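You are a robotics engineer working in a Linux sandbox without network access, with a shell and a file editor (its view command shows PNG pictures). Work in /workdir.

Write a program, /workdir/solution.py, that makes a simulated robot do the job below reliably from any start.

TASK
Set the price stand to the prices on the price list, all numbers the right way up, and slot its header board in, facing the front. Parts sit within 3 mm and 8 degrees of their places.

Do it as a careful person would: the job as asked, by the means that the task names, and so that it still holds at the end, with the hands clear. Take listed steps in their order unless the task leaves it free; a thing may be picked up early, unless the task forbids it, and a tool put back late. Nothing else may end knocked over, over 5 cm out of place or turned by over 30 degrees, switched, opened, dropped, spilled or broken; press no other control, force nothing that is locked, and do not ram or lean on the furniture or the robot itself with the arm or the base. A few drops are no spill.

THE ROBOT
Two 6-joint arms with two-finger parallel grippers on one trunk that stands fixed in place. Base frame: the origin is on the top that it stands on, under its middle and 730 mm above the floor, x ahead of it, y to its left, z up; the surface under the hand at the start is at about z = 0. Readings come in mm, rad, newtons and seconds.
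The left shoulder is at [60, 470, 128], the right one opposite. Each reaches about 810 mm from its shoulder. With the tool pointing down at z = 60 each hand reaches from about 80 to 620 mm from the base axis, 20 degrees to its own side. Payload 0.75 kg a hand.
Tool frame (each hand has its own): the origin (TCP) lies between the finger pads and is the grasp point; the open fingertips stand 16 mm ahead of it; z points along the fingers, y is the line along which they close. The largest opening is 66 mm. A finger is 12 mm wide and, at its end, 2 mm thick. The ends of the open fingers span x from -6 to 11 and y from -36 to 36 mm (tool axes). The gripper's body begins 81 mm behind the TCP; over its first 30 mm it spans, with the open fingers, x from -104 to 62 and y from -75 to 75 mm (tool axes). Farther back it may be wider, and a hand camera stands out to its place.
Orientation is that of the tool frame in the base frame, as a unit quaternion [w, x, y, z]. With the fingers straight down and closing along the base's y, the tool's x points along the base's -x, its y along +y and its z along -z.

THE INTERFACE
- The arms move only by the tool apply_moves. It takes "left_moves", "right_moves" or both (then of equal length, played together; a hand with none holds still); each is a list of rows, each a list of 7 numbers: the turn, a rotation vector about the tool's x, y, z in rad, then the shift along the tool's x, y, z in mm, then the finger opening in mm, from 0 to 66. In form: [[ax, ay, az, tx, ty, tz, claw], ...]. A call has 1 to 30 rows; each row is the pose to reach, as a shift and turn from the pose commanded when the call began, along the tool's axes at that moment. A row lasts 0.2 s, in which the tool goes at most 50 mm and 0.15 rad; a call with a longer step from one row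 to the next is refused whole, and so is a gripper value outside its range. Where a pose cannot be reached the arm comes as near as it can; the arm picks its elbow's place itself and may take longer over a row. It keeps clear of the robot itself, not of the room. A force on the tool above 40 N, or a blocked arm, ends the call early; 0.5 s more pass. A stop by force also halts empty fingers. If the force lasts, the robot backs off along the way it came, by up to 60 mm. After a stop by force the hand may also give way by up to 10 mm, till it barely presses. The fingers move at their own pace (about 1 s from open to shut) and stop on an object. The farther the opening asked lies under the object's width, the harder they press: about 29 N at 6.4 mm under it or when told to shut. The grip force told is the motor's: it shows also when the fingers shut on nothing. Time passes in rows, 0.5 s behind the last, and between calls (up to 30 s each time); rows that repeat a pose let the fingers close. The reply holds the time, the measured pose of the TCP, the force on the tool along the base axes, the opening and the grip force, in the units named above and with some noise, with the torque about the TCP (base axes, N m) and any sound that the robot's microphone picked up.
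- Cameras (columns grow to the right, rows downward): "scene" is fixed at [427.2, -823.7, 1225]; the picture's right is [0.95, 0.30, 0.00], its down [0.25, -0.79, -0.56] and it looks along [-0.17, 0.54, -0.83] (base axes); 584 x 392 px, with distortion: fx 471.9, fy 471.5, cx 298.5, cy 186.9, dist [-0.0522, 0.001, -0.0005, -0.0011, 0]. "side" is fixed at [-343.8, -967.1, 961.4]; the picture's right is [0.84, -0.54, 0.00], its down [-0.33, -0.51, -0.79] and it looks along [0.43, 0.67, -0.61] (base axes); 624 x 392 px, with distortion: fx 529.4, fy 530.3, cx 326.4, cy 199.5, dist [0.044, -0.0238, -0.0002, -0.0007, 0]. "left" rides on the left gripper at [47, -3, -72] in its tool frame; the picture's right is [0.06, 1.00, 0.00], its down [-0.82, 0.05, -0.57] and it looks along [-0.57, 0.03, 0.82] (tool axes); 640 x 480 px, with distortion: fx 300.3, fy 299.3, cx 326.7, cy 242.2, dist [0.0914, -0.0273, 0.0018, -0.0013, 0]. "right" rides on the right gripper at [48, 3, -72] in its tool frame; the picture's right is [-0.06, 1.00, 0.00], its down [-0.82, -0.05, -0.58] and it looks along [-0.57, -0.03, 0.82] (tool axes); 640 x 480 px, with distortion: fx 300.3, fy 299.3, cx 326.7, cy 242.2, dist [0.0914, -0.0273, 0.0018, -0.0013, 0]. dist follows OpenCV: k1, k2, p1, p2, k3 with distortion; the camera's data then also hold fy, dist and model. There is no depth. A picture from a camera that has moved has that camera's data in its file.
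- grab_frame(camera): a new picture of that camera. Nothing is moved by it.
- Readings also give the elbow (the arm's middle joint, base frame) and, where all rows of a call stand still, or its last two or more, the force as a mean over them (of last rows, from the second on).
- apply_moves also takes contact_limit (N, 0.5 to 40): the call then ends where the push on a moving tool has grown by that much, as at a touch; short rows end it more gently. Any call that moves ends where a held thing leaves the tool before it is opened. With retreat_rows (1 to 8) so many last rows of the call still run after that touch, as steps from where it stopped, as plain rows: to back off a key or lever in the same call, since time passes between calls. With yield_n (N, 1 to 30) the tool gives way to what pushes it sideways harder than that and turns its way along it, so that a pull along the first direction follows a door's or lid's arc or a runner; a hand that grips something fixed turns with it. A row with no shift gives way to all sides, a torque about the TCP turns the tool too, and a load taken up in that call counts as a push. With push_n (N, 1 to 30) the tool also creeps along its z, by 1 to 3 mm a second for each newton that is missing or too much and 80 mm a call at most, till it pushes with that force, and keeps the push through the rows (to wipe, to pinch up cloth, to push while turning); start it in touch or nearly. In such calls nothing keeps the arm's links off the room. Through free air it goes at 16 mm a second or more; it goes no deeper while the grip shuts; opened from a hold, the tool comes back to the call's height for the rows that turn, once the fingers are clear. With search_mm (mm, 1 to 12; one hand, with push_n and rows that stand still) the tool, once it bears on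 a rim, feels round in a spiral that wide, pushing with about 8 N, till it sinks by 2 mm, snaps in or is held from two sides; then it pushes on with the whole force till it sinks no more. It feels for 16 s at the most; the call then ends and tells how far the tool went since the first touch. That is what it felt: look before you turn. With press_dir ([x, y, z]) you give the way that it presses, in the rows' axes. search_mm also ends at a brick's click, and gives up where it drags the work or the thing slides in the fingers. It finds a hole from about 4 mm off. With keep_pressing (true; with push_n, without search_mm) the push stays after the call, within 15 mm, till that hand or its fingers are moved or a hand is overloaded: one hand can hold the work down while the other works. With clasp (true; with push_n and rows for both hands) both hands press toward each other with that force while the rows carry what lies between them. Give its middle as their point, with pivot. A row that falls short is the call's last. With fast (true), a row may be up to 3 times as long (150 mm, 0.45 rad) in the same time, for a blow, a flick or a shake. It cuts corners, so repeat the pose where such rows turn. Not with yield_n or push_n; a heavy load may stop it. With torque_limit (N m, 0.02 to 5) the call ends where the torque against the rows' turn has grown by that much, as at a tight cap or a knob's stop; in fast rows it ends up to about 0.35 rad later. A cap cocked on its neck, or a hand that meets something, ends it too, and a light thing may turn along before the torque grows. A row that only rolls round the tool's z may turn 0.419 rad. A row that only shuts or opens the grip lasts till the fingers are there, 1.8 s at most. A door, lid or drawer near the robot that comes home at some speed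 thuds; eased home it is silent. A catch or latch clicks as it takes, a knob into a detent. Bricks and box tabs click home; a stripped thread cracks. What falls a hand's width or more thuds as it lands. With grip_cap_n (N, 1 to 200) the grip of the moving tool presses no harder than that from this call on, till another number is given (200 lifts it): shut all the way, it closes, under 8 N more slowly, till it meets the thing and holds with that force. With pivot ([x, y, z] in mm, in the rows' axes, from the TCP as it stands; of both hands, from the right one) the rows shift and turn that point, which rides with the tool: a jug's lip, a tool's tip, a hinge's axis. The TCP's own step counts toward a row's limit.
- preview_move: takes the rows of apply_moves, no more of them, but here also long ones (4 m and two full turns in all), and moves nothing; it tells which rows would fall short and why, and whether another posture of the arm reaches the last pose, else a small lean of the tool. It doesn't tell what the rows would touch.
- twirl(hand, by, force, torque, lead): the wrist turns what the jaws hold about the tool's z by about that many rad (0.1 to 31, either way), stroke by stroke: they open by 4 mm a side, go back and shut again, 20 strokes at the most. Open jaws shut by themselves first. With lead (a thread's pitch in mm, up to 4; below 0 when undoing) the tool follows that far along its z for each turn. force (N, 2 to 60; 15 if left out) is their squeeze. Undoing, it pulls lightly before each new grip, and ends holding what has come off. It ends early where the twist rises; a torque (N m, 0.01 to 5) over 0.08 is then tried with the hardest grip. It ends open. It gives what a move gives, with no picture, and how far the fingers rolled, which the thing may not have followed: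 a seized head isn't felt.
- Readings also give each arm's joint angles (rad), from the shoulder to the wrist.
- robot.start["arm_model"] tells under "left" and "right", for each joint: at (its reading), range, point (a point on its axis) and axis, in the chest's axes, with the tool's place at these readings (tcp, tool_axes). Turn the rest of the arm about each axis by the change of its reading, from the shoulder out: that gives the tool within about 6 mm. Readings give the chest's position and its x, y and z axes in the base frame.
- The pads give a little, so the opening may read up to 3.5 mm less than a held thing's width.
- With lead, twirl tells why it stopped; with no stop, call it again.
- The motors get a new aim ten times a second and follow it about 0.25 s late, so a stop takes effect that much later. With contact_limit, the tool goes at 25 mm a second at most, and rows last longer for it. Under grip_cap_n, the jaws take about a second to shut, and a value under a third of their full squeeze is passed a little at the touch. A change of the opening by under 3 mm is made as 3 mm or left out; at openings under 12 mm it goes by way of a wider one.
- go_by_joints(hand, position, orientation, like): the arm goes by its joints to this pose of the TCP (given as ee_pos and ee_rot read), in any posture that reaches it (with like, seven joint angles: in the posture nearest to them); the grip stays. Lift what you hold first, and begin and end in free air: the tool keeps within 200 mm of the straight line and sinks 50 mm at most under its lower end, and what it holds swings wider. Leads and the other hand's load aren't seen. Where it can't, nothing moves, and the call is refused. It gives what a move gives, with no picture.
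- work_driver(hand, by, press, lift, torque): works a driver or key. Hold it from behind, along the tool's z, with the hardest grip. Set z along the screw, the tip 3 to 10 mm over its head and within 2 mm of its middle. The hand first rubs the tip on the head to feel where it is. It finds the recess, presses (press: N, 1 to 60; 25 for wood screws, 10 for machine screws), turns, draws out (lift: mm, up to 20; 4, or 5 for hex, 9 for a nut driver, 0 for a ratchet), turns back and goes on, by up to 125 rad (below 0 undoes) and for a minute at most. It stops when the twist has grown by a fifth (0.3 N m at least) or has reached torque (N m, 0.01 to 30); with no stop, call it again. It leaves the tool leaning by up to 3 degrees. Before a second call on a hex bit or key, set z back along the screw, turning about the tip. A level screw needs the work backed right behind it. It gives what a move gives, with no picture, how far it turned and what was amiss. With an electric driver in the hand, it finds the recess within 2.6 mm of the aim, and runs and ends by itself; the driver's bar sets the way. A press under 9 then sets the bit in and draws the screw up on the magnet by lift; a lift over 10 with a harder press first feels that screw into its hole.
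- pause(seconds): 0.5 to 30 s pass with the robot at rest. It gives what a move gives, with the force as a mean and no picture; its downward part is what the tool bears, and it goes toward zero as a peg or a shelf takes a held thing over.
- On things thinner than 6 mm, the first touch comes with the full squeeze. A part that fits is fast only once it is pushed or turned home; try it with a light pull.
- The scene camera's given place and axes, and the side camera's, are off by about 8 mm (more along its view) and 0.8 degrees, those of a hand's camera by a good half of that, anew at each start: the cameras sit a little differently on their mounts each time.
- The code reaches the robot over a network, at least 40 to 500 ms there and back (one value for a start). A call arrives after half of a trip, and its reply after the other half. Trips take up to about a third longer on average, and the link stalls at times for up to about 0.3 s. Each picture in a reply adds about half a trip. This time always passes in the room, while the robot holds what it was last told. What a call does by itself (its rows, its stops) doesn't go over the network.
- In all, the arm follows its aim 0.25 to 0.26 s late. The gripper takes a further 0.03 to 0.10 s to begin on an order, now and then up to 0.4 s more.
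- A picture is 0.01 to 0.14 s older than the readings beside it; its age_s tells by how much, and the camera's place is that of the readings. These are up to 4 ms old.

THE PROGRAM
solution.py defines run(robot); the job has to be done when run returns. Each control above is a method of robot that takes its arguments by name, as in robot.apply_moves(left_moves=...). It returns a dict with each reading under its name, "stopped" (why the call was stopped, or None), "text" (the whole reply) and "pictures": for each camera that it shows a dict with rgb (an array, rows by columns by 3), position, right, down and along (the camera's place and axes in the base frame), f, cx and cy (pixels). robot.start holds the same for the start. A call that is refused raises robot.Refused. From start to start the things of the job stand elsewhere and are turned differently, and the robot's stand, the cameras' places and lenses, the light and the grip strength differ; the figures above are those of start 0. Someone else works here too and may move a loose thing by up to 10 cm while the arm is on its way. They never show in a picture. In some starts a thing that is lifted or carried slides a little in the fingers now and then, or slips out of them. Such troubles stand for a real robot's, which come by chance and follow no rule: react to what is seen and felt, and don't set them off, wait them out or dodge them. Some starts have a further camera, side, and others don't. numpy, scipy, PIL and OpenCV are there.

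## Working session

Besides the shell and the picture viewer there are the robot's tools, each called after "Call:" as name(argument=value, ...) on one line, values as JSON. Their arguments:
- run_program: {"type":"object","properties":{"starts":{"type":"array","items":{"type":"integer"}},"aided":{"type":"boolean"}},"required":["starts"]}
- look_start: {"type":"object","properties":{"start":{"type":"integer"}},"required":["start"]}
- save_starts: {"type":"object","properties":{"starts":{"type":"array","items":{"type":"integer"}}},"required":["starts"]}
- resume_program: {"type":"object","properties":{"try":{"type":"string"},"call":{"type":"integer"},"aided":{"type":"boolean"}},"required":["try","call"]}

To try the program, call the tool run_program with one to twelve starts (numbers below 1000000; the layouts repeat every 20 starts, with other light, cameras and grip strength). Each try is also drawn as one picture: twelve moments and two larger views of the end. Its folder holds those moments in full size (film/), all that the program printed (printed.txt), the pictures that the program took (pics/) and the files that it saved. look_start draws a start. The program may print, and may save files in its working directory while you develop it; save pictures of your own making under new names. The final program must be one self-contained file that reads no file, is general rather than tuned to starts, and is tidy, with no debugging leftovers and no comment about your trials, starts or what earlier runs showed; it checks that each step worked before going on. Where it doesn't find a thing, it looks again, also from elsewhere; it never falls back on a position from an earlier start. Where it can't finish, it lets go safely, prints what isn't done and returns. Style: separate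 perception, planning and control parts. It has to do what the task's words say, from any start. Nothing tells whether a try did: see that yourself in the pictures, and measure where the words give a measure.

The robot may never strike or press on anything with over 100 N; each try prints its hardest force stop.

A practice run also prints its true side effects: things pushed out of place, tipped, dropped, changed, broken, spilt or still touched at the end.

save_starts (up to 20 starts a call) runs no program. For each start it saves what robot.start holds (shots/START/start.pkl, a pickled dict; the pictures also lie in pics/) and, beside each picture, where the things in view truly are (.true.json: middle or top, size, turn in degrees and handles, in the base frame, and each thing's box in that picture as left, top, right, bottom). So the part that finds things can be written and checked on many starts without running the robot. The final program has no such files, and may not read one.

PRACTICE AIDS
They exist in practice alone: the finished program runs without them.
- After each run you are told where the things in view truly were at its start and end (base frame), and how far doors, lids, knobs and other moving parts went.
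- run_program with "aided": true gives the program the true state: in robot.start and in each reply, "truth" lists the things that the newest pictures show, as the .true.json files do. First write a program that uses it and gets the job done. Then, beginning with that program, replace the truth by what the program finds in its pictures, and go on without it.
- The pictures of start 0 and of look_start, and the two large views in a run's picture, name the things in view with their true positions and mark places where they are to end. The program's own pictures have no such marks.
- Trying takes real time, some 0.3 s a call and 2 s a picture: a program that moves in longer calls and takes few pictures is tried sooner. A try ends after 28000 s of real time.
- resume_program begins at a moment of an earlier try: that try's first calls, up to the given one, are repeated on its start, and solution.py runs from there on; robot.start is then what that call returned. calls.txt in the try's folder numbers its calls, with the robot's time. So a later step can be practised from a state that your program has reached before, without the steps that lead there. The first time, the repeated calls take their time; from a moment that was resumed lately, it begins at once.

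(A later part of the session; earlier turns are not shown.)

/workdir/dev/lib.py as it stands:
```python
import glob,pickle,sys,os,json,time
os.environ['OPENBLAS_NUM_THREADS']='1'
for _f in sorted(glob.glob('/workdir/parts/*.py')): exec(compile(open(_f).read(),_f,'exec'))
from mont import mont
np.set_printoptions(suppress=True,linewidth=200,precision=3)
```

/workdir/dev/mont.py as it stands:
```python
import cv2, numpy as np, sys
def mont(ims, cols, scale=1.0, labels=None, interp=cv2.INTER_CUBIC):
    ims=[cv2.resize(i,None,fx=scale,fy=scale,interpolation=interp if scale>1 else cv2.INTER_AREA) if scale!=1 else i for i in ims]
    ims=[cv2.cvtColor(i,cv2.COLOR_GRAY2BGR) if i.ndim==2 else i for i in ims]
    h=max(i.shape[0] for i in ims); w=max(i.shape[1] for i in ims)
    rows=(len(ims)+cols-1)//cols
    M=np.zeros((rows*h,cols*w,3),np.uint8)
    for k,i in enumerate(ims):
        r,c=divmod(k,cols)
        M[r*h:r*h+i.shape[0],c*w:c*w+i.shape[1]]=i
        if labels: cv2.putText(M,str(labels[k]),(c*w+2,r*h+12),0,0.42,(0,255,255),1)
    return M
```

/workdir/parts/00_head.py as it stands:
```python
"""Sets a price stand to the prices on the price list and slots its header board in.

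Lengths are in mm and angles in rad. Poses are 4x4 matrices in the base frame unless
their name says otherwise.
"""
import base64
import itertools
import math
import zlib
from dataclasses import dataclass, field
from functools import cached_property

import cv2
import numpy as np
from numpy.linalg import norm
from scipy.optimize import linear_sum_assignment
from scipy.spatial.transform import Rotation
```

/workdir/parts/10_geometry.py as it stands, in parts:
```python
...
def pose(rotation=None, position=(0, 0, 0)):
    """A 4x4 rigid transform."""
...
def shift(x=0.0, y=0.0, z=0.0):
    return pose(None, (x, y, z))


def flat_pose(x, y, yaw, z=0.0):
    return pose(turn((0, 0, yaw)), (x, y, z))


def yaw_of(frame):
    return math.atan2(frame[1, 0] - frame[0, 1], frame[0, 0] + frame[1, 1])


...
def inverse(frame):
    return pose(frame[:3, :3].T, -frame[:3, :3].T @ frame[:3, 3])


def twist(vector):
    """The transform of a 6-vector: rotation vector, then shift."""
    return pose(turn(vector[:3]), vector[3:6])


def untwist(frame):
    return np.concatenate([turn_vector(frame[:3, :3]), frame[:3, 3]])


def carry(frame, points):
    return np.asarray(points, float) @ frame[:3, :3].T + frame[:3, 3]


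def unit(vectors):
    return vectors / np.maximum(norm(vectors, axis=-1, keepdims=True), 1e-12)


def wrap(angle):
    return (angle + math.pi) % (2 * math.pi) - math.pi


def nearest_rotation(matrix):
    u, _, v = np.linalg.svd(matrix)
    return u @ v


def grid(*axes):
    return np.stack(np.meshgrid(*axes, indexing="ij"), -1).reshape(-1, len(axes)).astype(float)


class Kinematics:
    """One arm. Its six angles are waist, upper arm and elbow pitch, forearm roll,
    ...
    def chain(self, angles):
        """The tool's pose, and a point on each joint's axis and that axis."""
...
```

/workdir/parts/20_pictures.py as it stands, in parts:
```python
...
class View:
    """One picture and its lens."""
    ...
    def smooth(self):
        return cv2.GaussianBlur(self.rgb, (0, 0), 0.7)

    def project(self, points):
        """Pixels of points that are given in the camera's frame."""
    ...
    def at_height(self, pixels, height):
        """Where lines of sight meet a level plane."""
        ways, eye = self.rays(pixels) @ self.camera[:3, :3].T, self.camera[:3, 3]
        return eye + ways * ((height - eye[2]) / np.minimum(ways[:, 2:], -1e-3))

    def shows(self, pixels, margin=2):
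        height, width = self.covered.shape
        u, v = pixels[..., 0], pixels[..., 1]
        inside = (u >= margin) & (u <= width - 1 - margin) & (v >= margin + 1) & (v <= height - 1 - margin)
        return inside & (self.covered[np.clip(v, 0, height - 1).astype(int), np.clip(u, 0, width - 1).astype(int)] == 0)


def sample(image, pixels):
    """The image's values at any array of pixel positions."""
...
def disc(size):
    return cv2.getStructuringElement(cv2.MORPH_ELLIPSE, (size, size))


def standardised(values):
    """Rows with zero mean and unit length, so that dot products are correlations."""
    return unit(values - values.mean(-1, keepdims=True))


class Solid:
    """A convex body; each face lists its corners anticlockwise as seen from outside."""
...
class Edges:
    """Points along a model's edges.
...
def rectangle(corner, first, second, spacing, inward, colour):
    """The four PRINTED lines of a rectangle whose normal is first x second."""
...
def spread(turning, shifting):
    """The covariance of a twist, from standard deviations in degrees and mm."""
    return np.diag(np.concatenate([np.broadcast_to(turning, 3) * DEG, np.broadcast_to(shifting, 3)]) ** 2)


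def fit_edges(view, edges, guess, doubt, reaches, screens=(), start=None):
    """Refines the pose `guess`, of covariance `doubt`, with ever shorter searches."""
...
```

```bash
cd /workdir
cat > parts/30_stand.py <<'E'
# ======================================================================
# Perception: the price stand
# ======================================================================

RED, GREEN, BLUE = np.eye(3)
WOOD_SHADE = np.array([1.2, 0.8, 0.0])


def woodness(view):
    """Per pixel, from 0 for grey, cream or black to 1 for brown."""
    red, _, blue = cv2.split(cv2.GaussianBlur(view.rgb, (0, 0), 1.2))
    return np.clip(((red - blue) / (red + blue + 12) - 0.11) / 0.12, 0, 1)


def search_table(view, evidence, probes, weights, count):
    """The level poses at which a model's weighted probe points gather the most evidence."""
    cell, border = 4.0, 42
    xs, ys = np.arange(60, 660, cell), np.arange(-540, 540, cell)
    wide = [axis[0] + cell * (np.arange(len(axis) + 2 * border) - border) for axis in (xs, ys)]
    maps = {}
    for height in set(probes[:, 2]):
        points = carry(inverse(view.camera), grid(*wide, [height]))
        pixels = view.project(points)
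        values = sample(evidence, pixels) * (view.shows(pixels) & (points[:, 2] > 20))
        maps[height] = cv2.blur(values.reshape(len(wide[0]), -1), (3, 3))
    peaks = []
    for yaw in np.arange(0, 360, 5) * DEG:
        cells = np.round(carry(flat_pose(0, 0, yaw), probes)[:, :2] / cell).astype(int) + border
        score = np.zeros((len(xs), len(ys)), np.float32)
        for (i, j), height, weight in zip(cells, probes[:, 2], weights):
            cv2.scaleAdd(maps[height][i:i + len(xs), j:j + len(ys)], float(weight), score, score)
        i, j = np.unravel_index(score.argmax(), score.shape)
        peaks.append((score[i, j], xs[i], ys[j], yaw))
    chosen = []
    for score, x, y, yaw in sorted(peaks, reverse=True):
        if score > 0 and all(abs(wrap(yaw - yaw_of(other))) > 12 * DEG for other in chosen):
            chosen.append(flat_pose(x, y, yaw))
    return chosen[:count]


def doubt_of(seen_as, camera_doubt):
    """The covariance that a camera's own doubt gives to the pose of a thing it sees."""
    back = inverse(seen_as)
    transfer = np.zeros((6, 6))
    transfer[:3, :3] = transfer[3:, 3:] = back[:3, :3]
    transfer[3:, :3] = np.cross(back[:3, 3], back[:3, :3], axis=0)
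    return transfer @ camera_doubt @ transfer.T


class Stand:
    """The stand's shape. Its frame lies on the table, x along the rows and y to the back.
    Rows count from the front, columns from the units' hole."""

    HALF_WIDTH, HALF_DEPTH, ROW_DEPTH, ROWS, COLUMNS = 108.0, 109.0, 48.0, 4, 4
    HEIGHTS = (16.6, 25.95, 35.3, 44.65, 56.0)
    HOLE, HOLE_DEPTH = 23.2, 8.0
    LABEL = (60.0, 24.0)
    SLOT, SLOT_DEPTH = (121.0, 6.0), 12.0
    SLOT_MOUTH = shift(0, 96, 56)

    def __init__(self):
        self.fronts = [row * self.ROW_DEPTH - self.HALF_DEPTH for row in range(self.ROWS + 1)]
        self.steps = [Solid.box((-self.HALF_WIDTH, front, 0), (self.HALF_WIDTH, self.HALF_DEPTH, height))
                      for front, height in zip(self.fronts, self.HEIGHTS)]
        self.screens = [(step, np.eye(4), -0.3) for step in self.steps]
        self.edges = Edges(self._outline() + self._markings())
        self.probes, self.probe_weights = self._probes()

    def mouth(self, row, column):
        """The middle of a hole's rim."""
        return shift(70 - 31 * column, self.fronts[row] + 24, self.HEIGHTS[row])

    def label(self, row):
        return shift(-71.5, self.fronts[row] + 20, self.HEIGHTS[row] + 0.2)

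    def _outline(self):
        w, d, none = self.HALF_WIDTH, self.HALF_DEPTH, np.zeros(3)
        ridges = [((-w, -d, 0), (w, -d, 0), (0, -1, 0), -UP), ((-w, d, 0), (w, d, 0), (0, 1, 0), -UP),
                  ((-w, d, self.HEIGHTS[-1]), (w, d, self.HEIGHTS[-1]), (0, 1, 0), UP),
                  ((-w, -d, self.HEIGHTS[0]), (w, -d, self.HEIGHTS[0]), (0, -1, 0), UP)]
        for side in (-1, 1):
            ridges.append(((side * w, -d, 0), (side * w, d, 0), (side, 0, 0), -UP))
            for front, back, height in zip(self.fronts, self.fronts[1:] + [d], self.HEIGHTS):
                ridges.append(((side * w, front, height), (side * w, back, height), (side, 0, 0), UP))
        return [(a, b, round(math.dist(a, b) / 8), OUTLINE, none + one + other, BLUE, [none + one, other])
                for a, b, one, other in ridges]

    def _markings(self):
        def patch(middle, size, spacing, inward, colour):
            return rectangle(middle[:3, 3] - (size[0] / 2, size[1] / 2, 0), (size[0], 0, 0), (0, size[1], 0),
                             spacing, inward, colour)

        lines = patch(self.SLOT_MOUTH, self.SLOT, 7, -1, WOOD_SHADE)
        yen = [(88.9, 15, 88.9, 28.5, 4), (101.1, 15, 101.1, 28.5, 4), (95, 22, 95, 28.5, 1),
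               (88.9, 28.5, 101.1, 28.5, 4), (88.9, 22, 101.1, 22, 4)]
        for row, (front, height) in enumerate(zip(self.fronts[:-1], self.HEIGHTS)):
            lines += patch(self.label(row), self.LABEL, 5, 1, GREEN)
            for column in range(self.COLUMNS - 1):
                lines += patch(self.mouth(row, column), (self.HOLE, self.HOLE), 5, -1, WOOD_SHADE)
            lines += [((x0, front + y0, height + 0.2), (x1, front + y1, height + 0.2), count, STROKE,
                       np.zeros(3), GREEN, [UP]) for x0, y0, x1, y1, count in yen]
        return lines

    def _probes(self):
        wood, paper = [grid(np.linspace(-98, 98, 9), [98], [self.HEIGHTS[-1]])], []
        for front, height in zip(self.fronts[:-1], self.HEIGHTS):
            wood += [grid([-32, 0, 35, 70], [front + 20], [height]),
                     grid(np.linspace(-98, 98, 6), [front + 2, front + 38], [height])]
            paper.append(grid([-95, -71, -48], [front + 14, front + 26], [height]))
        wood, paper = np.vstack(wood), np.vstack(paper)
        return np.vstack([wood, paper]), np.repeat([1.0, -1.5], [len(wood), len(paper)])

    def track(self, view, place, doubt, reaches, screens=()):
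        """Fits the stand near where it is thought to be; None if it isn't there."""
        guess = inverse(view.camera) @ place
        fit = fit_edges(view, self.edges, guess, doubt_of(guess, doubt), reaches, self.screens + list(screens))
        marks = np.isin(self.edges.kind, (PRINTED, STROKE))
        proven = marks[fit.agreeing].sum() >= max(20, 0.55 * marks[fit.visible].sum())
        return fit if proven and fit.share > 0.55 and len(fit.agreeing) >= 35 else None

    def find(self, view, doubt, screens=()):
        """Looks for the stand anywhere on the table."""
        wood = woodness(view)
        if (wood * (view.covered == 0)).mean() < 0.01:
            return None
        fits = [self.track(view, place, doubt, (20, 14, 8, 4, 2), screens)
                for place in search_table(view, wood - 0.5, self.probes, self.probe_weights, 6)]
        return max((fit for fit in fits if fit and len(fit.agreeing) > 120),
                   key=lambda fit: fit.share, default=None)


STAND = Stand()
E
cat > parts/25_hand.py <<'E'
# ======================================================================
# Perception: the fingers in their own camera
# ======================================================================

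TIP_REACH = 16.0
PAD_MIDDLE = 2.4


def finger_outline(side, opening):
    """A finger as its camera sees it, in the tool frame: up its inner edge, across its tip,
    down its outer edge and out along its root."""
    return np.array([(-24.2, 6.1, -44), (-2.55, 0, TIP_REACH), (7.3, 0, TIP_REACH), (7.3, 2.15, TIP_REACH),
                     (16.5, 21.4, -29), (17.5, 90, -31)]) * (1, side, 1) + (0, side * opening / 2, 0)


def cover_fingers(view, mount, opening, margin):
    """Marks the pixels that the fingers hide; `mount` is the camera's pose in the tool frame."""
    mask = np.zeros_like(view.covered)
    for side in (-1, 1):
        pixels = view.project(carry(inverse(mount), finger_outline(side, opening)))
        ends = [(pixels[-1, 0], 2000), pixels[0] + 8 * (pixels[0] - pixels[1])]
        cv2.fillPoly(mask, [np.vstack([pixels, ends]).round().astype(np.int32)], 1)
    view.covered = cv2.dilate(mask, disc(2 * margin + 1))


def locate_fingers(views, told_mount, opening):
    """The camera's true pose in the tool frame, from what stays dark in all its pictures."""
    brightest = np.max([np.minimum(view.smooth.max(2), 110) for view in views], 0)
    still = copy.copy(views[0])
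    still.smooth, still.covered = np.dstack([brightest] * 3), np.zeros_like(still.covered)
    lines = []
    for side in (-1, 1):
        root, heel, toe, rim, knee, _ = finger_outline(side, opening)
        lines += [(heel, toe, 8, PRINTED, (0, -side, 0), GREEN, [-UP]),
                  (rim, (rim + 2 * knee) / 3, 14, PRINTED, (1, 0, 0), GREEN, [-UP]),
                  (heel, (heel + 2 * root) / 3, 14, PRINTED, (0, -side, 0), GREEN, [-UP])]
    edges, guess = Edges(lines), inverse(told_mount)
    fit = max((fit_edges(still, edges, guess, spread(0.5, 6), (20, 12, 6, 3, 2), start=guess @ shift(*offset))
               for offset in grid((-6, 0, 6), (-6, 0, 6), (-4, 4))), key=lambda fit: len(fit.agreeing))
    return fit if fit.share > 0.75 else None
E
sed -i 's/^import base64/import copy/; /^import zlib/d' parts/00_head.py
cat > dev/data.py <<'E'
from lib import *
def tool(r,h):
    w,x,y,z=r[h+'_ee_rot']; return pose(Rotation.from_quat([x,y,z,w]).as_matrix(),r[h+'_ee_pos'])
def load(run):
    L=pickle.load(open(f'/workdir/runs/{run}/log.pkl','rb')); out=[]; last=None; truth={}
    for i,(t,r) in enumerate(L):
        if 'time_s' in r: last=r
        tr=r.get('truth',[])
        for a in (tr['things'] if isinstance(tr,dict) else tr): truth[tuple(a['centre'])]=a
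        if t[0]=='pic' and t[1] in('left','right'):
            v=View(r['pictures'][t[1]]); v.hand=t[1]; v.read=last; v.i=i; v.tool=tool(last,t[1]); v.w=last[t[1]+'_gripper_width']; out.append(v)
    return L[0][1],out,list(truth.values())
def tpose(a,z=0): return flat_pose(a['centre'][0],a['centre'][1],a['yaw']*DEG,z)
RUNS=[f'005_start{i}' for i in(0,4,9,14,17,18)]
E
cat > dev/t_stand.py <<'E'
from data import *
OUT={}
for run in RUNS:
    s,V,tr=load(run); S=tpose([a for a in tr if a['name']=='price stand'][0])
    for h in('right','left'):
        vs=[v for v in V if v.hand==h]; m=np.mean([inverse(v.tool)@v.told for v in vs],0); M=pose(nearest_rotation(m[:3,:3]),m[:3,3])
        f=locate_fingers(vs[:5],M,66); Mt=inverse(f.seen_as)
        print(run,h,'fingers',round(f.share,2),(untwist(inverse(M)@Mt)[:3]/DEG).round(1),(Mt-M)[:3,3].round(1), np.std([(inverse(v.tool)@v.told)[:3,3] for v in vs],0).round(2)); line=''; t=time.time()
        OUT[run,h]=(M,f,{})
        for v in vs:
            cover_fingers(v,Mt,66,4)
            fit=STAND.find(v,spread(4,15))
            if fit is None: line+=' -'; continue
            e=untwist(inverse(v.told)@S@inverse(fit.seen_as)); line+=f' {len(fit.agreeing)}/{fit.share:.2f}/{norm(e[3:]):.0f}'
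            OUT[run,h][2][v.i]=fit
        print(line,round(time.time()-t))
pickle.dump({k:(M,f.__dict__,{i:x.__dict__ for i,x in d.items()}) for k,(M,f,d) in OUT.items()},open('dev/stands.pkl','wb'))
E
python3 dev/t_stand.py
```

```text
005_start0 right fingers 1.0 [-0.7 -0.1 -0.4] [ 0.7 -2.7 -1.2] [0.14 0.21 0.15]
 539/0.98/7 492/1.00/8 479/1.00/7 372/1.00/7 - - 472/0.98/9 367/0.97/7 - 167/1.00/9 376/0.97/10 390/0.98/9 454/1.00/7 390/1.00/7 331/0.98/8 237/0.95/9 - 481/1.00/9 5
005_start0 left fingers 1.0 [-0.3 -0.1 -0. ] [-0.2 -1.9  3.4] [0.13 0.17 0.13]
 - 532/0.90/8 542/0.93/8 499/0.96/7 - - 407/0.91/2 411/0.95/8 489/0.92/4 - - 232/0.91/5 - 360/0.91/9 241/0.90/4 - - - 4
005_start4 right fingers 1.0 [-0.   0.2  0.1] [-2.7 -2.2  1.3] [0.16 0.14 0.13]
 514/0.92/5 521/0.93/5 488/0.98/4 472/1.00/4 - - 233/1.00/7 - 126/1.00/5 393/0.96/4 418/0.93/3 - - - - - 261/0.99/5 333/0.70/45 4
005_start4 left fingers 1.0 [-0.   0.2  0.4] [ 6.  -0.3 -7. ] [0.1  0.16 0.15]
 462/0.90/12 487/0.92/11 394/0.94/10 483/0.96/9 - - - 163/1.00/11 506/0.96/11 - - 334/0.98/11 278/0.94/10 501/0.99/8 463/0.94/11 - 299/0.91/10 453/1.00/8 4
005_start9 right fingers 1.0 [-0.1 -0.4 -0.1] [  3.4   1.6 -11.2] [0.22 0.22 0.18]
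 565/0.96/14 577/1.00/14 499/1.00/13 491/1.00/12 - - - 300/1.00/15 - - - 206/0.98/12 - - 458/0.99/13 177/0.97/13 - 330/0.99/14 4
005_start9 left fingers 1.0 [0.5 0.3 0.1] [1.3 4.6 4.1] [0.15 0.12 0.16]
 491/0.84/4 512/0.87/5 486/0.90/5 488/0.93/5 - - 380/0.95/5 369/0.93/8 365/0.91/5 477/0.91/8 - 369/0.92/9 472/0.86/7 - 481/0.87/10 - 512/0.95/10 391/0.91/7 5
005_start14 right fingers 1.0 [-0.5 -0.6 -0. ] [-8.6  0.1  5.2] [0.21 0.13 0.14]
 546/0.93/8 536/0.97/8 459/0.98/7 436/1.00/6 260/1.00/13 - 473/1.00/7 - - - - - - - 552/0.98/8 - - 352/0.99/10 4
005_start14 left fingers 1.0 [ 0.1  0.  -0. ] [ 0.6 -3.1  3.9] [0.11 0.16 0.15]
 322/0.55/64 516/0.92/6 352/0.81/53 523/0.98/14 - - - - - - 449/0.93/12 437/0.95/9 359/0.93/13 381/0.98/10 - - 289/0.59/10 - 4
005_start17 right fingers 1.0 [ 0.2  0.2 -0.4] [ 5.3 -0.4  9.6] [0.17 0.12 0.2 ]
 412/0.94/9 484/0.94/9 531/0.98/8 536/0.99/9 184/1.00/8 - 356/0.99/9 454/1.00/9 339/0.97/8 - 290/0.96/10 378/1.00/9 - - 495/1.00/9 267/0.71/49 415/0.97/8 520/1.00/9 5
005_start17 left fingers 1.0 [-0.1 -0.  -0.2] [-2.8  3.8  5.4] [0.18 0.16 0.16]
 504/0.90/8 525/0.93/8 - - 182/0.99/12 - - - 481/0.95/7 240/0.89/8 483/0.98/7 - 448/1.00/8 394/0.93/9 506/0.96/8 - - - 4
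005_start18 right fingers 1.0 [ 0.1 -0.  -0.1] [-0.9  2.7  4.6] [0.12 0.13 0.13]
 - - - 540/1.00/3 - - - - - - - - - - - - - - 4
005_start18 left fingers 1.0 [0.1 0.6 0. ] [-3.5 -2.3 -2.2] [0.12 0.14 0.15]
 512/0.87/3 520/0.93/4 486/0.98/5 - - 129/0.90/6 - 268/0.93/10 274/0.92/8 416/0.97/12 - 449/0.94/4 - - 165/0.68/5 441/0.91/4 - - 4
```

```bash
cd /workdir; cat > dev/t2.py <<'E'
from data import *
D=pickle.load(open('dev/stands.pkl','rb')); ims=[]
for run,h,k in [(5,'right',2),(4,'left',2),(3,'left',2),(5,'left',3),(5,'right',8),(0,'right',4)]:
    run=RUNS[run]; s,V,tr=load(run); S=tpose([a for a in tr if a['name']=='price stand'][0])
    v=[v for v in V if v.hand==h][k]; cover_fingers(v,inverse(D[run,h][1]['seen_as']),66,4)
    w=woodness(v); c=search_table(v,w-.5,STAND.probes,STAND.probe_weights,6)
    print([( (p-S)[:2,3].round().tolist(),round(wrap(yaw_of(p)-yaw_of(S))/DEG)) for p in c])
    im=v.rgb[...,::-1].astype(np.uint8).copy(); im[v.covered>0,0]+=60
    for u in v.pixels(carry(c[0],STAND.edges.points)): cv2.circle(im,tuple(np.clip(u,-9,999).round().astype(int)),1,(0,255,0),-1)
    ims.append(im)
cv2.imwrite('v/a.png',mont(ims,3,.8))
E
python3 dev/t2.py
```

```text
[([78.0, -17.0], -98), ([-2.0, -61.0], -178), ([-6.0, 79.0], -8), ([78.0, 3.0], -118), ([-30.0, 67.0], 12), ([78.0, -1.0], -83)]
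[([25.0, -34.0], 156), ([37.0, -98.0], -119), ([-11.0, -6.0], 176), ([17.0, -86.0], -104), ([9.0, -102.0], -134), ([13.0, -46.0], -169)]
[([31.0, 15.0], -3), ([-41.0, 31.0], -93), ([7.0, 7.0], 17), ([-45.0, 35.0], -78), ([71.0, 87.0], -168), ([7.0, 3.0], -18)]
[([58.0, -621.0], 22), ([38.0, -605.0], 7), ([-30.0, -633.0], 87), ([-50.0, -645.0], 102), ([30.0, -617.0], 37), ([22.0, -81.0], 172)]
[([6.0, 23.0], -8), ([22.0, -105.0], -173), ([106.0, -1.0], -113), ([-6.0, -101.0], 172), ([102.0, 7.0], -98), ([38.0, -97.0], -158)]
[([71.0, 37.0], -107), ([63.0, -43.0], -147), ([55.0, -67.0], -162), ([71.0, -71.0], -132), ([83.0, 41.0], -92), ([39.0, -43.0], 168)]
```

View /workdir/v/a.png

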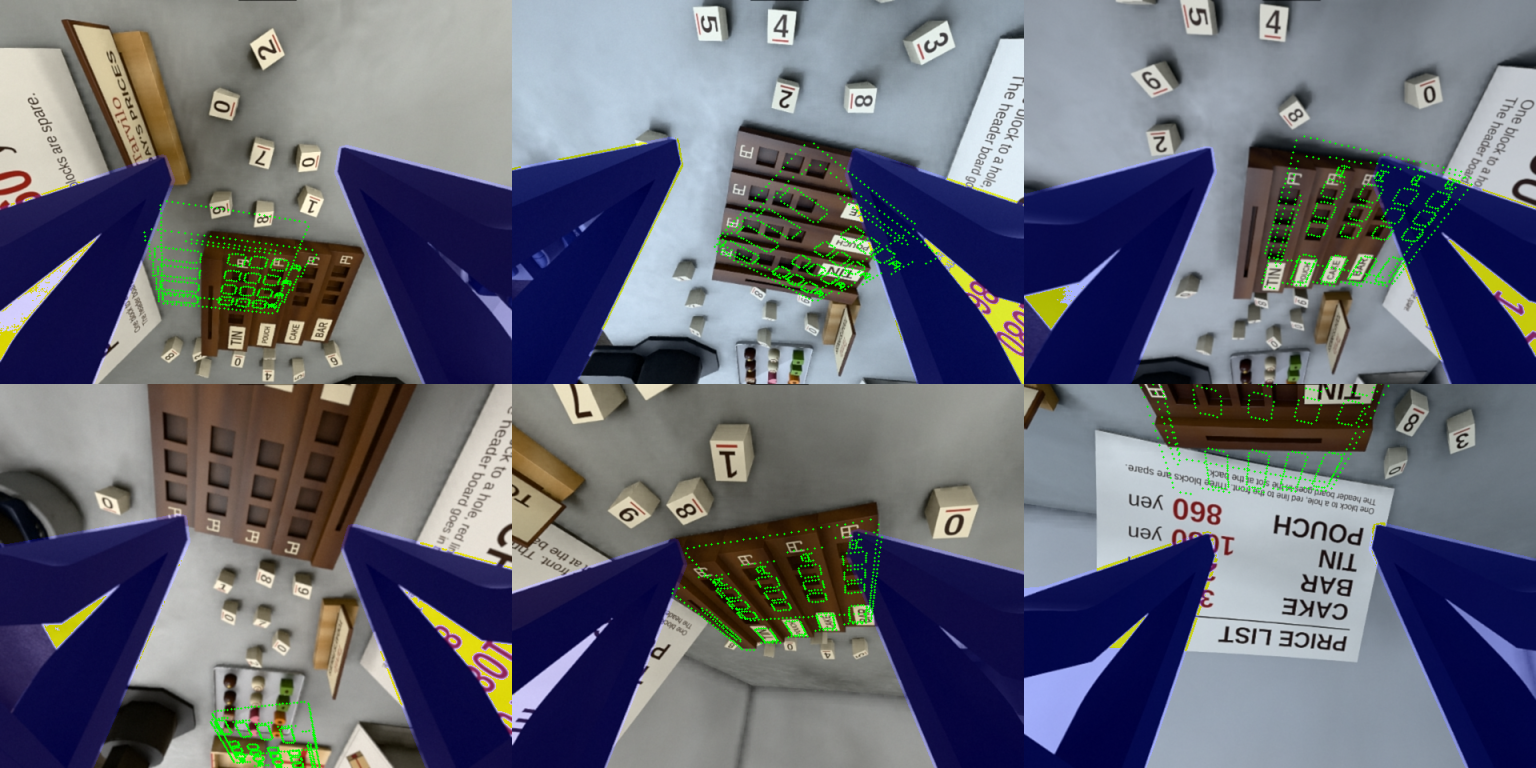

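```bash
cd /workdir; cat > dev/templ.py <<'E'
from data import *
D=pickle.load(open('dev/stands.pkl','rb'))
NAMES='zero one two three four five six seven eight nine'.split()
B=Solid.box((-11,-11,1.2),(11,11,32)); c=B.corners.copy(); c[4:6,2]=23; B=Solid(c,B.faces)
slope=9/22; z0=np.zeros(3)
face=lambda x,y:np.stack([x,y,27.5+slope*y+.2],-1)
lines=[]
for a,b,n1,n2 in B.ridges(): lines+=[(a,b,8,OUTLINE,z0,RED,[n1,n2]),(a,b,8,CREASE,z0,RED,[n1,n2])]
lines+=rectangle(face(-7.,-9.15),(14,0,0),(0,1.3,1.3*slope),2.5,-1,GREEN)
E=Edges(lines)
X,Y=np.meshgrid(np.arange(-11,11.01,.2),np.arange(11,-11.01,-.2))
P={d:[] for d in range(10)}
for run in RUNS:
    s,V,tr=load(run); S=tpose([a for a in tr if a['name']=='price stand'][0])
    bl=[(NAMES.index(a['name'].split()[1]),tpose(a)) for a in tr if 'number' in a['name']]
    print(run,sorted(d for d,_ in bl),[(d,p[:2,3],yaw_of(p)/DEG) for d,p in bl if d in(4,5,9)])
    for v in V:
        M,f,fs=D[run,v.hand]
        if v.i not in fs or Fit(**fs[v.i]).share<.85: continue
        cover_fingers(v,inverse(f['seen_as']),66,4); v.camera=S@inverse(fs[v.i]['seen_as'])
        for d,p in bl:
            g=inverse(v.camera)@p; uv=v.project(carry(g,B.corners[4:]))
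            area=cv2.contourArea(uv.astype(np.float32))
            if g[2,3]<30 or not v.shows(uv).all() or area<600: continue
            fit=fit_edges(v,E,g,spread((.5,.5,1),(2,2,.7)),(5,3,2))
            if fit.share<.8: continue
            pt=sample(v.rgb,v.project(carry(fit.seen_as,face(X,Y))))
            P[d].append((area,pt))
print({d:len(p) for d,p in P.items()})
pickle.dump(P,open('dev/faces.pkl','wb'))
ims=[]
for d in range(10):
    p=sorted(P[d],key=lambda a:-np.abs(np.diff(a[1][10:90,25:85,1]/np.percentile(a[1][...,1],80),axis=1)).max(1).mean())[:6]
    ims.append(np.clip(np.mean([a[1]/np.percentile(a[1],80,axis=(0,1)) for a in p],0)*220,0,255).astype(np.uint8)[...,::-1] if p else np.zeros((9,9,3),np.uint8))
cv2.imwrite('v/a.png',mont(ims,10,1.3))
E
python3 dev/templ.py
```

```text
005_start0 [0, 0, 0, 0, 0, 1, 2, 2, 3, 4, 5, 6, 7, 8, 8, 9] [(9, array([ 345., -265.]), -89.0), (4, array([285., 125.]), -2.0), (5, array([225., 125.]), -87.0)]
005_start4 [0, 0, 0, 0, 0, 1, 2, 2, 3, 4, 5, 6, 7, 8, 8, 9] [(9, array([ 345., -115.]), -89.0), (4, array([285., 275.]), -2.0), (5, array([225., 275.]), -87.0)]
005_start9 [0, 0, 0, 0, 0, 1, 2, 2, 3, 4, 5, 6, 7, 8, 8, 9] [(9, array([ 345., -165.]), -89.0), (4, array([285., 225.]), -2.0), (5, array([225., 225.]), -87.0)]
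005_start14 [0, 0, 0, 0, 0, 1, 2, 2, 3, 4, 5, 6, 7, 8, 8, 9] [(9, array([ 345., -165.]), -89.0), (4, array([285., 225.]), -2.0), (5, array([225., 225.]), -87.0)]
005_start17 [0, 0, 0, 0, 0, 1, 2, 2, 3, 4, 5, 6, 7, 8, 8, 9] [(9, array([ 345., -165.]), -89.0), (4, array([285., 225.]), -2.0), (5, array([225., 225.]), -87.0)]
005_start18 [0, 0, 0, 0, 0, 1, 2, 2, 3, 4, 5, 6, 7, 8, 8, 9] [(9, array([345., -65.]), -89.0), (4, array([285., 325.]), -2.0), (5, array([225., 325.]), -87.0)]
{0: 53, 1: 9, 2: 28, 3: 10, 4: 19, 5: 17, 6: 13, 7: 16, 8: 32, 9: 23}
```

View /workdir/v/a.png

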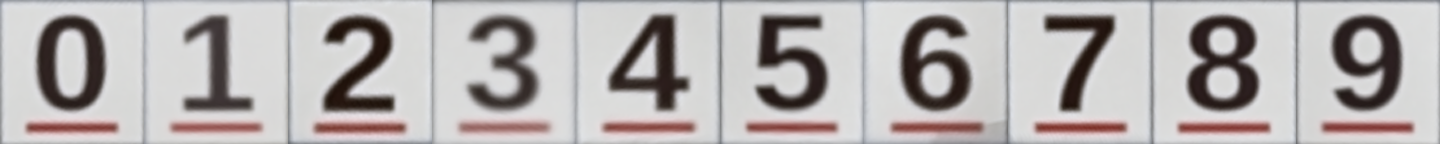

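```bash
cd /workdir; cat > dev/glyphs.py <<'E'
from lib import *
import textwrap
P=pickle.load(open('dev/faces.pkl','rb')); out=[]
for d in range(10):
    p=sorted(P[d],key=lambda a:-np.abs(np.diff(a[1][10:90,25:85,1]/np.percentile(a[1][...,1],80),axis=1)).max(1).mean())[:int(sys.argv[1])]
    g=np.mean([a[1][...,1]/np.percentile(a[1][...,1],80) for a in p],0); g=cv2.resize(cv2.GaussianBlur(g,(0,0),.6),None,fx=5,fy=5,interpolation=cv2.INTER_CUBIC)
    lo=np.percentile(g[50:430,120:430],8); hi=np.percentile(g[40:430,90:460],85)
    m=(g<(lo+hi)/2).astype(np.uint8); m[440:]=0;m[:30]=0;m[:,:80]=0;m[:,-80:]=0
    loops=[]
    for c in sorted(cv2.findContours(m,cv2.RETR_LIST,cv2.CHAIN_APPROX_NONE)[0],key=lambda c:-cv2.contourArea(c)):
        if cv2.contourArea(c)<800: continue
        a=(cv2.approxPolyDP(c,4.2,True)[:,0]+.5)/5-.5; xy=np.c_[a[:,0]*.2-11,11-a[:,1]*.2]
        loops.append(' '.join(f'{round(x*10)},{round(y*10)}' for x,y in xy))
    s=textwrap.wrap(' / '.join(loops),108,drop_whitespace=False)
    out.append('\n'.join(f'    "{l}"' for l in s)+',')
open('parts/35_glyphs.py','w').write('''# ======================================================================
# Perception: the number blocks
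# ======================================================================

# Outlines of the digits 0 to 9 on a block as seen from above, in tenths of a mm.
DIGIT_OUTLINES = [[np.array([point.split(",") for point in loop.split()], float) / 10 for loop in text.split("/")]
                  for text in (
'''+'\n'.join(out)+'\n)]\n')
E
python3 dev/glyphs.py 4; wc parts/35_glyphs.py
cat > parts/36_blocks.py <<'E'
class BlockShape:
    """A number block. Its frame lies in its foot, y toward the high back edge; the digit
    is printed on the sloping top, with a red line along the low front edge."""

    HALF, FRONT, BACK, CHAMFER = 11.0, 23.0, 32.0, 1.5
    SLOPE = (BACK - FRONT) / (2 * HALF)
    LINE = np.array([(-7, -9.15), (7, -9.15), (7, -7.85), (-7, -7.85)])
    MIDDLE = np.array([0, 0, 14.0])

    def __init__(self):
        box = Solid.box((-self.HALF, -self.HALF, 0), (self.HALF, self.HALF, self.BACK))
        box.corners[4:6, 2] = self.FRONT
        self.solid = Solid(box.corners, box.faces)
        box.corners[:4, 2] = self.CHAMFER
        body = [(a, b, 8, kind, np.zeros(3), RED, [one, other])
                for a, b, one, other in Solid(box.corners, box.faces).ridges() for kind in (OUTLINE, CREASE)]
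        self.plain_edges = Edges(body)
        self.edges = [Edges(body + self._print_lines(loops + [self.LINE])) for loops in DIGIT_OUTLINES]
        self.spots = grid(np.linspace(-8.75, 8.75, 26), np.linspace(-9.8, 9.8, 29))
        self.prints = {blur: np.array([self._drawn(loops + [self.LINE], blur) for loops in DIGIT_OUTLINES])
                       for blur in (0.45, 0.9)}
        self.line_print = self._drawn([self.LINE], 0.8)
        inks = np.array([self._drawn(loops, 0.45) for loops in DIGIT_OUTLINES])
        self.ink_middle = (inks @ self.spots / inks.sum(1, keepdims=True)).mean(0)

    def on_top(self, spots):
        height = (self.FRONT + self.BACK) / 2 + self.SLOPE * spots[..., 1:] + 0.2
        return np.concatenate([spots, height], -1)

    def _print_lines(self, loops):
        normal, lines = self.solid.normals[1], []
        for loop in map(self.on_top, loops):
            for a, b in zip(loop, np.roll(loop, -1, 0)):
                if norm(b - a) > 1.25:
                    lines.append((a, b, max(1, round(norm(b - a) / 2.2)), PRINTED,
                                  unit(np.cross(b - a, normal)), GREEN, [normal]))
        return lines

    def _drawn(self, loops, blur):
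        canvas = np.zeros((240, 240), np.float32)
        cv2.fillPoly(canvas, [np.round(loop * 10 + 120).astype(np.int32) for loop in loops], 1)
        return sample(cv2.GaussianBlur(canvas, (0, 0), 10 * blur), self.spots * 10 + 120)

    def read(self, view, seen_as):
        """How well each digit matches the print on a block's top."""
        pixels = view.project(carry(seen_as, self.on_top(self.spots)))
        shown = view.shows(pixels)
        if shown.mean() < 0.7:
            return np.zeros(10)
        shade = sample(view.smooth, pixels[shown])[:, 1]
        light = np.column_stack([np.ones(shown.sum()), self.spots[shown]])
        bright = shade > np.median(shade)
        ink = -shade / np.maximum(light @ np.linalg.lstsq(light[bright], shade[bright], rcond=None)[0], 1)
        return np.max([standardised(prints[:, shown]) @ standardised(ink) for prints in self.prints.values()], 0)

    def _ink_marks(self, view):
        """Where dark marks of a digit's size on a pale ground would lie on a block's top."""
        red = view.smooth[..., 0]
        ground = cv2.morphologyEx(view.smooth, cv2.MORPH_CLOSE, np.ones((15, 15)))
        pale = (ground[..., 0] > 60) & (ground[..., 1] > 0.78 * ground[..., 0])
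        ink = ((red < 0.6 * ground[..., 0]) & pale & (view.covered == 0)).astype(np.uint8)
        _, _, stats, middles = cv2.connectedComponentsWithStats(ink)
        big = stats[:, cv2.CC_STAT_AREA] > 25
        return middles[1:][big[1:]], stats[1:, cv2.CC_STAT_AREA][big[1:]]

    def find(self, view, floor=0.0):
        """Upright blocks on a level `floor`, as (digit, how well it matches, Fit)."""
        marks, areas = self._ink_marks(view)
        found = []
        for mark, area in zip(marks, areas):
            spot, right, below = view.at_height([mark, mark + (1, 0), mark + (0, 1)],
                                                floor + self.on_top(self.ink_middle)[2])
            pixel_area = norm(np.cross(right - spot, below - spot))
            if 18 < area * pixel_area < 190 and pixel_area < 2.2:
                block = self._identify(view, spot)
                if block and all(norm((block[2].seen_as - other[2].seen_as)[:3, 3]) > 15 for other in found):
                    found.append(block)
        return found

    def _identify(self, view, spot):
        to_camera, top = inverse(view.camera), self.on_top(self.spots)

        def likeness(trials):
            poses = [to_camera @ flat_pose(*spot[:2], yaw, spot[2]) @ shift(*-self.on_top(self.ink_middle + (x, y)))
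                     for yaw, x, y in trials]
            colours = sample(view.smooth, view.project(np.array([carry(trial, top) for trial in poses])))
            digits = standardised(-colours[..., 1]) @ standardised(self.prints[0.9]).T
            line = standardised(colours[..., 0] - colours[..., 1]) @ standardised(self.line_print)
            return poses, digits + 0.3 * line[:, None]

        yaws = np.arange(0, 360, 8) * DEG
        rough = likeness(grid(yaws, [0], [0]))[1].max(1)
        peaks = np.flatnonzero((rough >= np.roll(rough, 1)) & (rough > np.roll(rough, -1)) & (rough > 0.4))
        best = None
        for peak in sorted(peaks, key=lambda k: -rough[k])[:3]:
            poses, scores = likeness(grid(yaws[peak] + np.array([-6, 0, 6]) * DEG, (-0.8, 0, 0.8), (-1.2, 0, 1.2)))
            trial, digit = np.unravel_index(scores.argmax(), scores.shape)
            if scores.max() < 0.62:
                continue
            fit = Fit(poses[trial], None, None, None)
            for reaches in ((3, 2), (2,)):
                fit = fit_edges(view, self.edges[digit], poses[trial], spread((4, 4, 8), (10, 10, 12)), reaches,
                                start=fit.seen_as)
                matches = self.read(view, fit.seen_as)
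                digit = int(matches.argmax())
            if matches[digit] > 0.86 and fit.share > 0.7 and (best is None or matches[digit] > best[1]):
                best = (digit, matches[digit], fit)
        return best


BLOCK = BlockShape()
E
cat > dev/t_block.py <<'E'
from data import *
D=pickle.load(open('dev/stands.pkl','rb')); OUT={}
NAMES='zero one two three four five six seven eight nine'.split()
for run in RUNS:
    s,V,tr=load(run)
    bl=[(NAMES.index(a['name'].split()[1]),tpose(a)) for a in tr if 'number' in a['name']]
    cnt=np.zeros(16,int); t=time.time(); n=0; ms=[]
    for v in V:
        M,f,fs=D[run,v.hand]; cover_fingers(v,inverse(f['seen_as']),66,4)
        for d,m,fit in BLOCK.find(v):
            p=v.told@fit.seen_as
            c=[(norm((p-q)[:2,3])+100*(d!=e)+abs(wrap(yaw_of(p)-yaw_of(q)))/DEG*2,k) for k,(e,q) in enumerate(bl)]
            e,k=min(c); sc=np.sort(BLOCK.read(v,fit.seen_as))
            if e>75: print('  wrong',v.i,d,round(m,2),round(fit.share,2),p[:3,3].round(),round(yaw_of(p)/DEG),'near',bl[k][0],bl[k][1][:2,3],round(yaw_of(bl[k][1])/DEG),fit.seen_as[:3,3].round()); continue
            if v.i in(8,11,14,17,64,67,70,73): cnt[k]+=1
            n+=1; ms.append((m,sc[-1]-sc[-2],fit.share)); OUT.setdefault((run,v.i),[]).append((bl[k][1],fit.__dict__))
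    print(run,cnt,n,np.percentile(ms,[0,10,50],axis=0).T.round(2).tolist(),round((time.time()-t)/len(V),2))
pickle.dump(OUT,open('dev/blocks.pkl','wb'))
E
python3 dev/t_block.py
```

```text
  34  422 2937 parts/35_glyphs.py
005_start0 [1 2 1 2 1 2 3 2 1 1 2 2 1 2 3 3] 122 [[0.93, 0.96, 0.98], [0.06, 0.09, 0.12], [0.87, 0.92, 0.97]] 0.25
005_start4 [2 3 2 2 3 1 2 4 2 2 1 4 2 4 2 2] 148 [[0.93, 0.96, 0.98], [0.04, 0.09, 0.12], [0.82, 0.91, 0.98]] 0.28
005_start9 [2 3 2 1 2 1 2 1 1 2 2 3 3 3 2 2] 134 [[0.92, 0.97, 0.98], [0.06, 0.09, 0.12], [0.86, 0.91, 0.98]] 0.23
005_start14 [1 3 2 1 1 1 2 2 1 2 1 3 2 3 2 1] 114 [[0.93, 0.97, 0.98], [0.07, 0.09, 0.12], [0.73, 0.95, 0.99]] 0.19
005_start17 [2 2 2 1 3 3 2 1 1 2 2 1 2 2 2 2] 127 [[0.91, 0.96, 0.98], [0.07, 0.09, 0.12], [0.75, 0.94, 0.98]] 0.28
005_start18 [3 3 2 1 2 0 1 1 1 2 1 2 3 2 2 1] 123 [[0.88, 0.97, 0.98], [0.08, 0.09, 0.12], [0.72, 0.93, 0.98]] 0.24
```

```bash
cd /workdir; cat > dev/t_cal.py <<'E'
from data import *
from scipy.optimize import least_squares
D=pickle.load(open('dev/stands.pkl','rb')); B=pickle.load(open('dev/blocks.pkl','rb')); OUT={}
for run in RUNS:
    s,V,tr=load(run); S=tpose([a for a in tr if a['name']=='price stand'][0])
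    # free bundle: cameras free, landmarks planar with weak prior at truth
    obs=[]; LM={}; cams={}
    for v in V:
        M,f,fs=D[run,v.hand]; cover_fingers(v,inverse(f['seen_as']),66,4)
        o=[(p,Fit(**x)) for p,x in B.get((run,v.i),[])]
        def solve(o):
            Ls=[np.linalg.cholesky(x.information+1e-9*np.eye(6)).T for p,x in o]
            r=least_squares(lambda t:np.concatenate([t/[.08,.08,.08,10,10,10]]+[L@untwist(inverse(x.seen_as)@inverse(v.told@twist(t))@p) for L,(p,x) in zip(Ls,o)]),np.zeros(6),x_scale='jac'); return v.told@twist(r.x)
        if v.i in fs and Fit(**fs[v.i]).share>.85: o.append((S,Fit(**fs[v.i])))
        elif len(o)>=2:
            v.camera=solve(o); x=STAND.track(v,S,spread(2,5),(10,6,3,2))
            if x and x.share>.85: o.append((S,x))
        if len(o)>=4 or any(p is S for p,_ in o):
            cams[v.i]=(v,solve(o))
            for p,x in o: LM[tuple(p[:2,3])]=p; obs.append((v.i,tuple(p[:2,3]),x,np.linalg.cholesky(x.information+1e-9*np.eye(6)).T))
    ci={k:j for j,k in enumerate(cams)}; li={k:j for j,k in enumerate(LM)}; n=6*len(ci); x=np.zeros(n+3*len(li))
    def res(o,a,b): return o[3]@untwist(inverse(o[2].seen_as)@inverse(cams[o[0]][1]@twist(a))@LM[o[1]]@flat_pose(*b))
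    for it in range(5):
        H=np.diag(np.r_[np.ones(n)*1e-4,np.tile([1/.3**2,1/.3**2,1/.005**2],len(li))]); g=-H@x; rs=[]
        for o in obs:
            ix=np.r_[6*ci[o[0]]+np.arange(6),n+3*li[o[1]]+np.arange(3)]; z=x[ix]; r=res(o,z[:6],z[6:]); rs.append(norm(r))
            J=np.array([(res(o,(z+e)[:6],(z+e)[6:])-r)/1e-6 for e in np.eye(9)*1e-6]).T; w=1/(1+(norm(r)/6)**2)
            H[np.ix_(ix,ix)]+=w*J.T@J; g[ix]-=w*J.T@r
        x+=np.linalg.solve(H,g)
    print(run,len(cams),np.percentile(rs,[50,90,100]))
    for h in('right','left'):
        OUT[run,h]=(s['arm_model'][h],D[run,h][0],inverse(D[run,h][1]['seen_as']),[(v.told,c@twist(x[6*ci[k]:][:6]),v.read) for k,(v,c) in cams.items() if v.hand==h])
pickle.dump(OUT,open('dev/cams.pkl','wb'))
E
python3 dev/t_cal.py
cat > dev/t_cal2.py <<'E'
from data import *
from scipy.optimize import least_squares
C=pickle.load(open('dev/cams.pkl','rb'))
for (run,h),(am,M,Mt,cs) in C.items():
    K=Kinematics(am,128); Q=[K.solve(a@inverse(M)) for a,b,_ in cs]
    def cam(q,x):
        T,P,A=K.chain(q)
        lever=np.array([np.cross((P[4] if j<3 else T[:3,3])-P[j],-UP)@A[j] for j in range(6)])/300
        return pose(None,K.shoulder)@twist(x[18:24])@pose(None,-K.shoulder)@K.tool(q+x[:6]+x[12:18]*lever)@twist(x[6:12])@Mt
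    out=f'{run[4:]} {h[0]} n={len(Q)}'
    for name,sag,base in(('off',1e-6,1e-5),('sag',.03,1e-5),('base',.03,1)):
        sig=np.r_[[.06]*6,[.02]*3,[3]*3,[sag]*6,np.r_[[.02]*3,[5]*3]*base]
        f=lambda x:np.concatenate([x/sig]+[untwist(inverse(b)@cam(q,x))/np.r_[[.002]*3,[.4]*3] for q,(a,b,_) in zip(Q,cs)])
        r=least_squares(f,np.zeros(24),x_scale=sig,loss='soft_l1',f_scale=3); e=r.fun[24:].reshape(-1,6)
        out+=f' | {name} {np.sqrt((e[:,:3]**2).mean())*.002/DEG:.2f}deg {np.sqrt((e[:,3:]**2).mean())*.4:.2f}mm'
        if name=='sag': p=f'   off {(r.x[:6]*1e3).round()} mount {(r.x[6:9]*1e3).round()} {r.x[9:12].round(1)} sag {(r.x[13:17]*1e3).round()}'
    print(out);print(p,'base',(r.x[18:21]*1e3).round(),r.x[21:].round(1))
E
python3 dev/t_cal2.py
```

```text
005_start0 32 [ 3.116  6.251 15.523]
005_start4 32 [ 2.701  6.191 19.673]
005_start9 32 [ 2.755  4.975 13.781]
005_start14 27 [ 2.746  5.142 20.746]
005_start17 34 [ 3.094  6.251 16.842]
005_start18 26 [ 3.052  4.94  16.296]
start0 r n=18 | off 0.10deg 0.74mm | sag 0.11deg 0.70mm | base 0.09deg 0.37mm
   off [  5.  18.  -0. -31.  14. -53.] mount [-5. -4. -6.] [ 0.8  0.1 -1.8] sag [-3. -6. -1. -5.] base [-7. -5.  1.] [ 3.6  1.  -0.7]
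start0 l n=14 | off 0.16deg 0.80mm | sag 0.15deg 0.71mm | base 0.08deg 0.34mm
   off [ 14. -23. -13. -55. -24.  13.] mount [ 1. -0.  1.] [ 1.4 -0.2 -2.3] sag [ 8. 34. -3.  5.] base [ 3. -7.  2.] [-3.6  2.4 -0.6]
start4 r n=15 | off 0.19deg 1.45mm | sag 0.20deg 1.31mm | base 0.17deg 0.95mm
   off [  9. -15.  15.  -1. -21.  15.] mount [-4.  3.  2.] [ 1.2  0.4 -0.4] sag [  6. -10.   7.  -9.] base [-0.  2. -0.] [-6.5  1.4 -1.5]
start4 l n=17 | off 0.11deg 0.61mm | sag 0.11deg 0.61mm | base 0.09deg 0.43mm
   off [  2.   4.   6.  12.   4. -12.] mount [ 5.  2. -1.] [ 0.8  0.5 -1.2] sag [-0. -5. -1.  3.] base [ 8.  0. -0.] [2.9 0.1 1.4]
start9 r n=16 | off 0.15deg 0.77mm | sag 0.14deg 0.67mm | base 0.11deg 0.44mm
   off [ -3.  12.  60. -13.  19. -14.] mount [-3. -1. -2.] [ 1.2  0.1 -2.6] sag [  1. -68. -10. -11.] base [-5. -8.  0.] [ 3.9  0.2 -0.4]
start9 l n=16 | off 0.16deg 0.66mm | sag 0.16deg 0.63mm | base 0.13deg 0.52mm
   off [-13.   2.  20.  32.  -5. -41.] mount [ 3. -4. -4.] [ 1.  -0.1 -1. ] sag [ -2. -18.  10.  -8.] base [ 3. -4. -0.] [-1.5 -1.4 -1. ]
start14 r n=12 | off 0.30deg 0.95mm | sag 0.29deg 0.89mm | base 0.11deg 0.53mm
   off [-16.   3.  -4.  29.  -4. -65.] mount [-4.  2. -7.] [ 1.7 -0.  -1.6] sag [-6.  5. -5. -1.] base [-5. 27. -0.] [-0.1 -0.6 -0.6]
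start14 l n=15 | off 0.29deg 1.40mm | sag 0.24deg 1.32mm | base 0.09deg 0.45mm
   off [-61. -10. -14.  88. -47. -63.] mount [ 5. -2. -7.] [ 1.9  1.3 -1.6] sag [  9.  15.  27. -32.] base [ 9. 10. -3.] [-10.6  -4.9   1.3]
start17 r n=18 | off 0.15deg 0.73mm | sag 0.15deg 0.68mm | base 0.09deg 0.46mm
   off [ -1. -14.  23.  14. -12.  50.] mount [-8. -0.  5.] [ 1.1  0.  -0.3] sag [  4. -21.   8.   6.] base [-2. 11. -0.] [-3.7 -0.7  4.7]
start17 l n=16 | off 0.18deg 0.91mm | sag 0.17deg 0.91mm | base 0.11deg 0.56mm
   off [ 12.  -3.   2. -20.   8.  38.] mount [5. 1. 4.] [ 1.7  0.6 -1.4] sag [ 1. -6.  4. -2.] base [-1. 13.  0.] [-0.2  1.3  0.9]
start18 r n=13 | off 0.14deg 0.97mm | sag 0.15deg 0.89mm | base 0.11deg 0.46mm
   off [ 20.  21.  18. -81.  28. -17.] mount [-5. -0. -2.] [ 0.9  0.3 -1.2] sag [ -2. -35.  -7.  -3.] base [-12.  -0.   3.] [ 5.3  2.7 -0.2]
start18 l n=13 | off 0.19deg 0.91mm | sag 0.18deg 0.82mm | base 0.11deg 0.38mm
   off [ 27.   6.  15. -36.  14.  10.] mount [2. 5. 1.] [ 1.   0.3 -1.1] sag [ -9. -14.   2.  15.] base [-1.  5.  1.] [ 4.8  1.5 -2.2]
```

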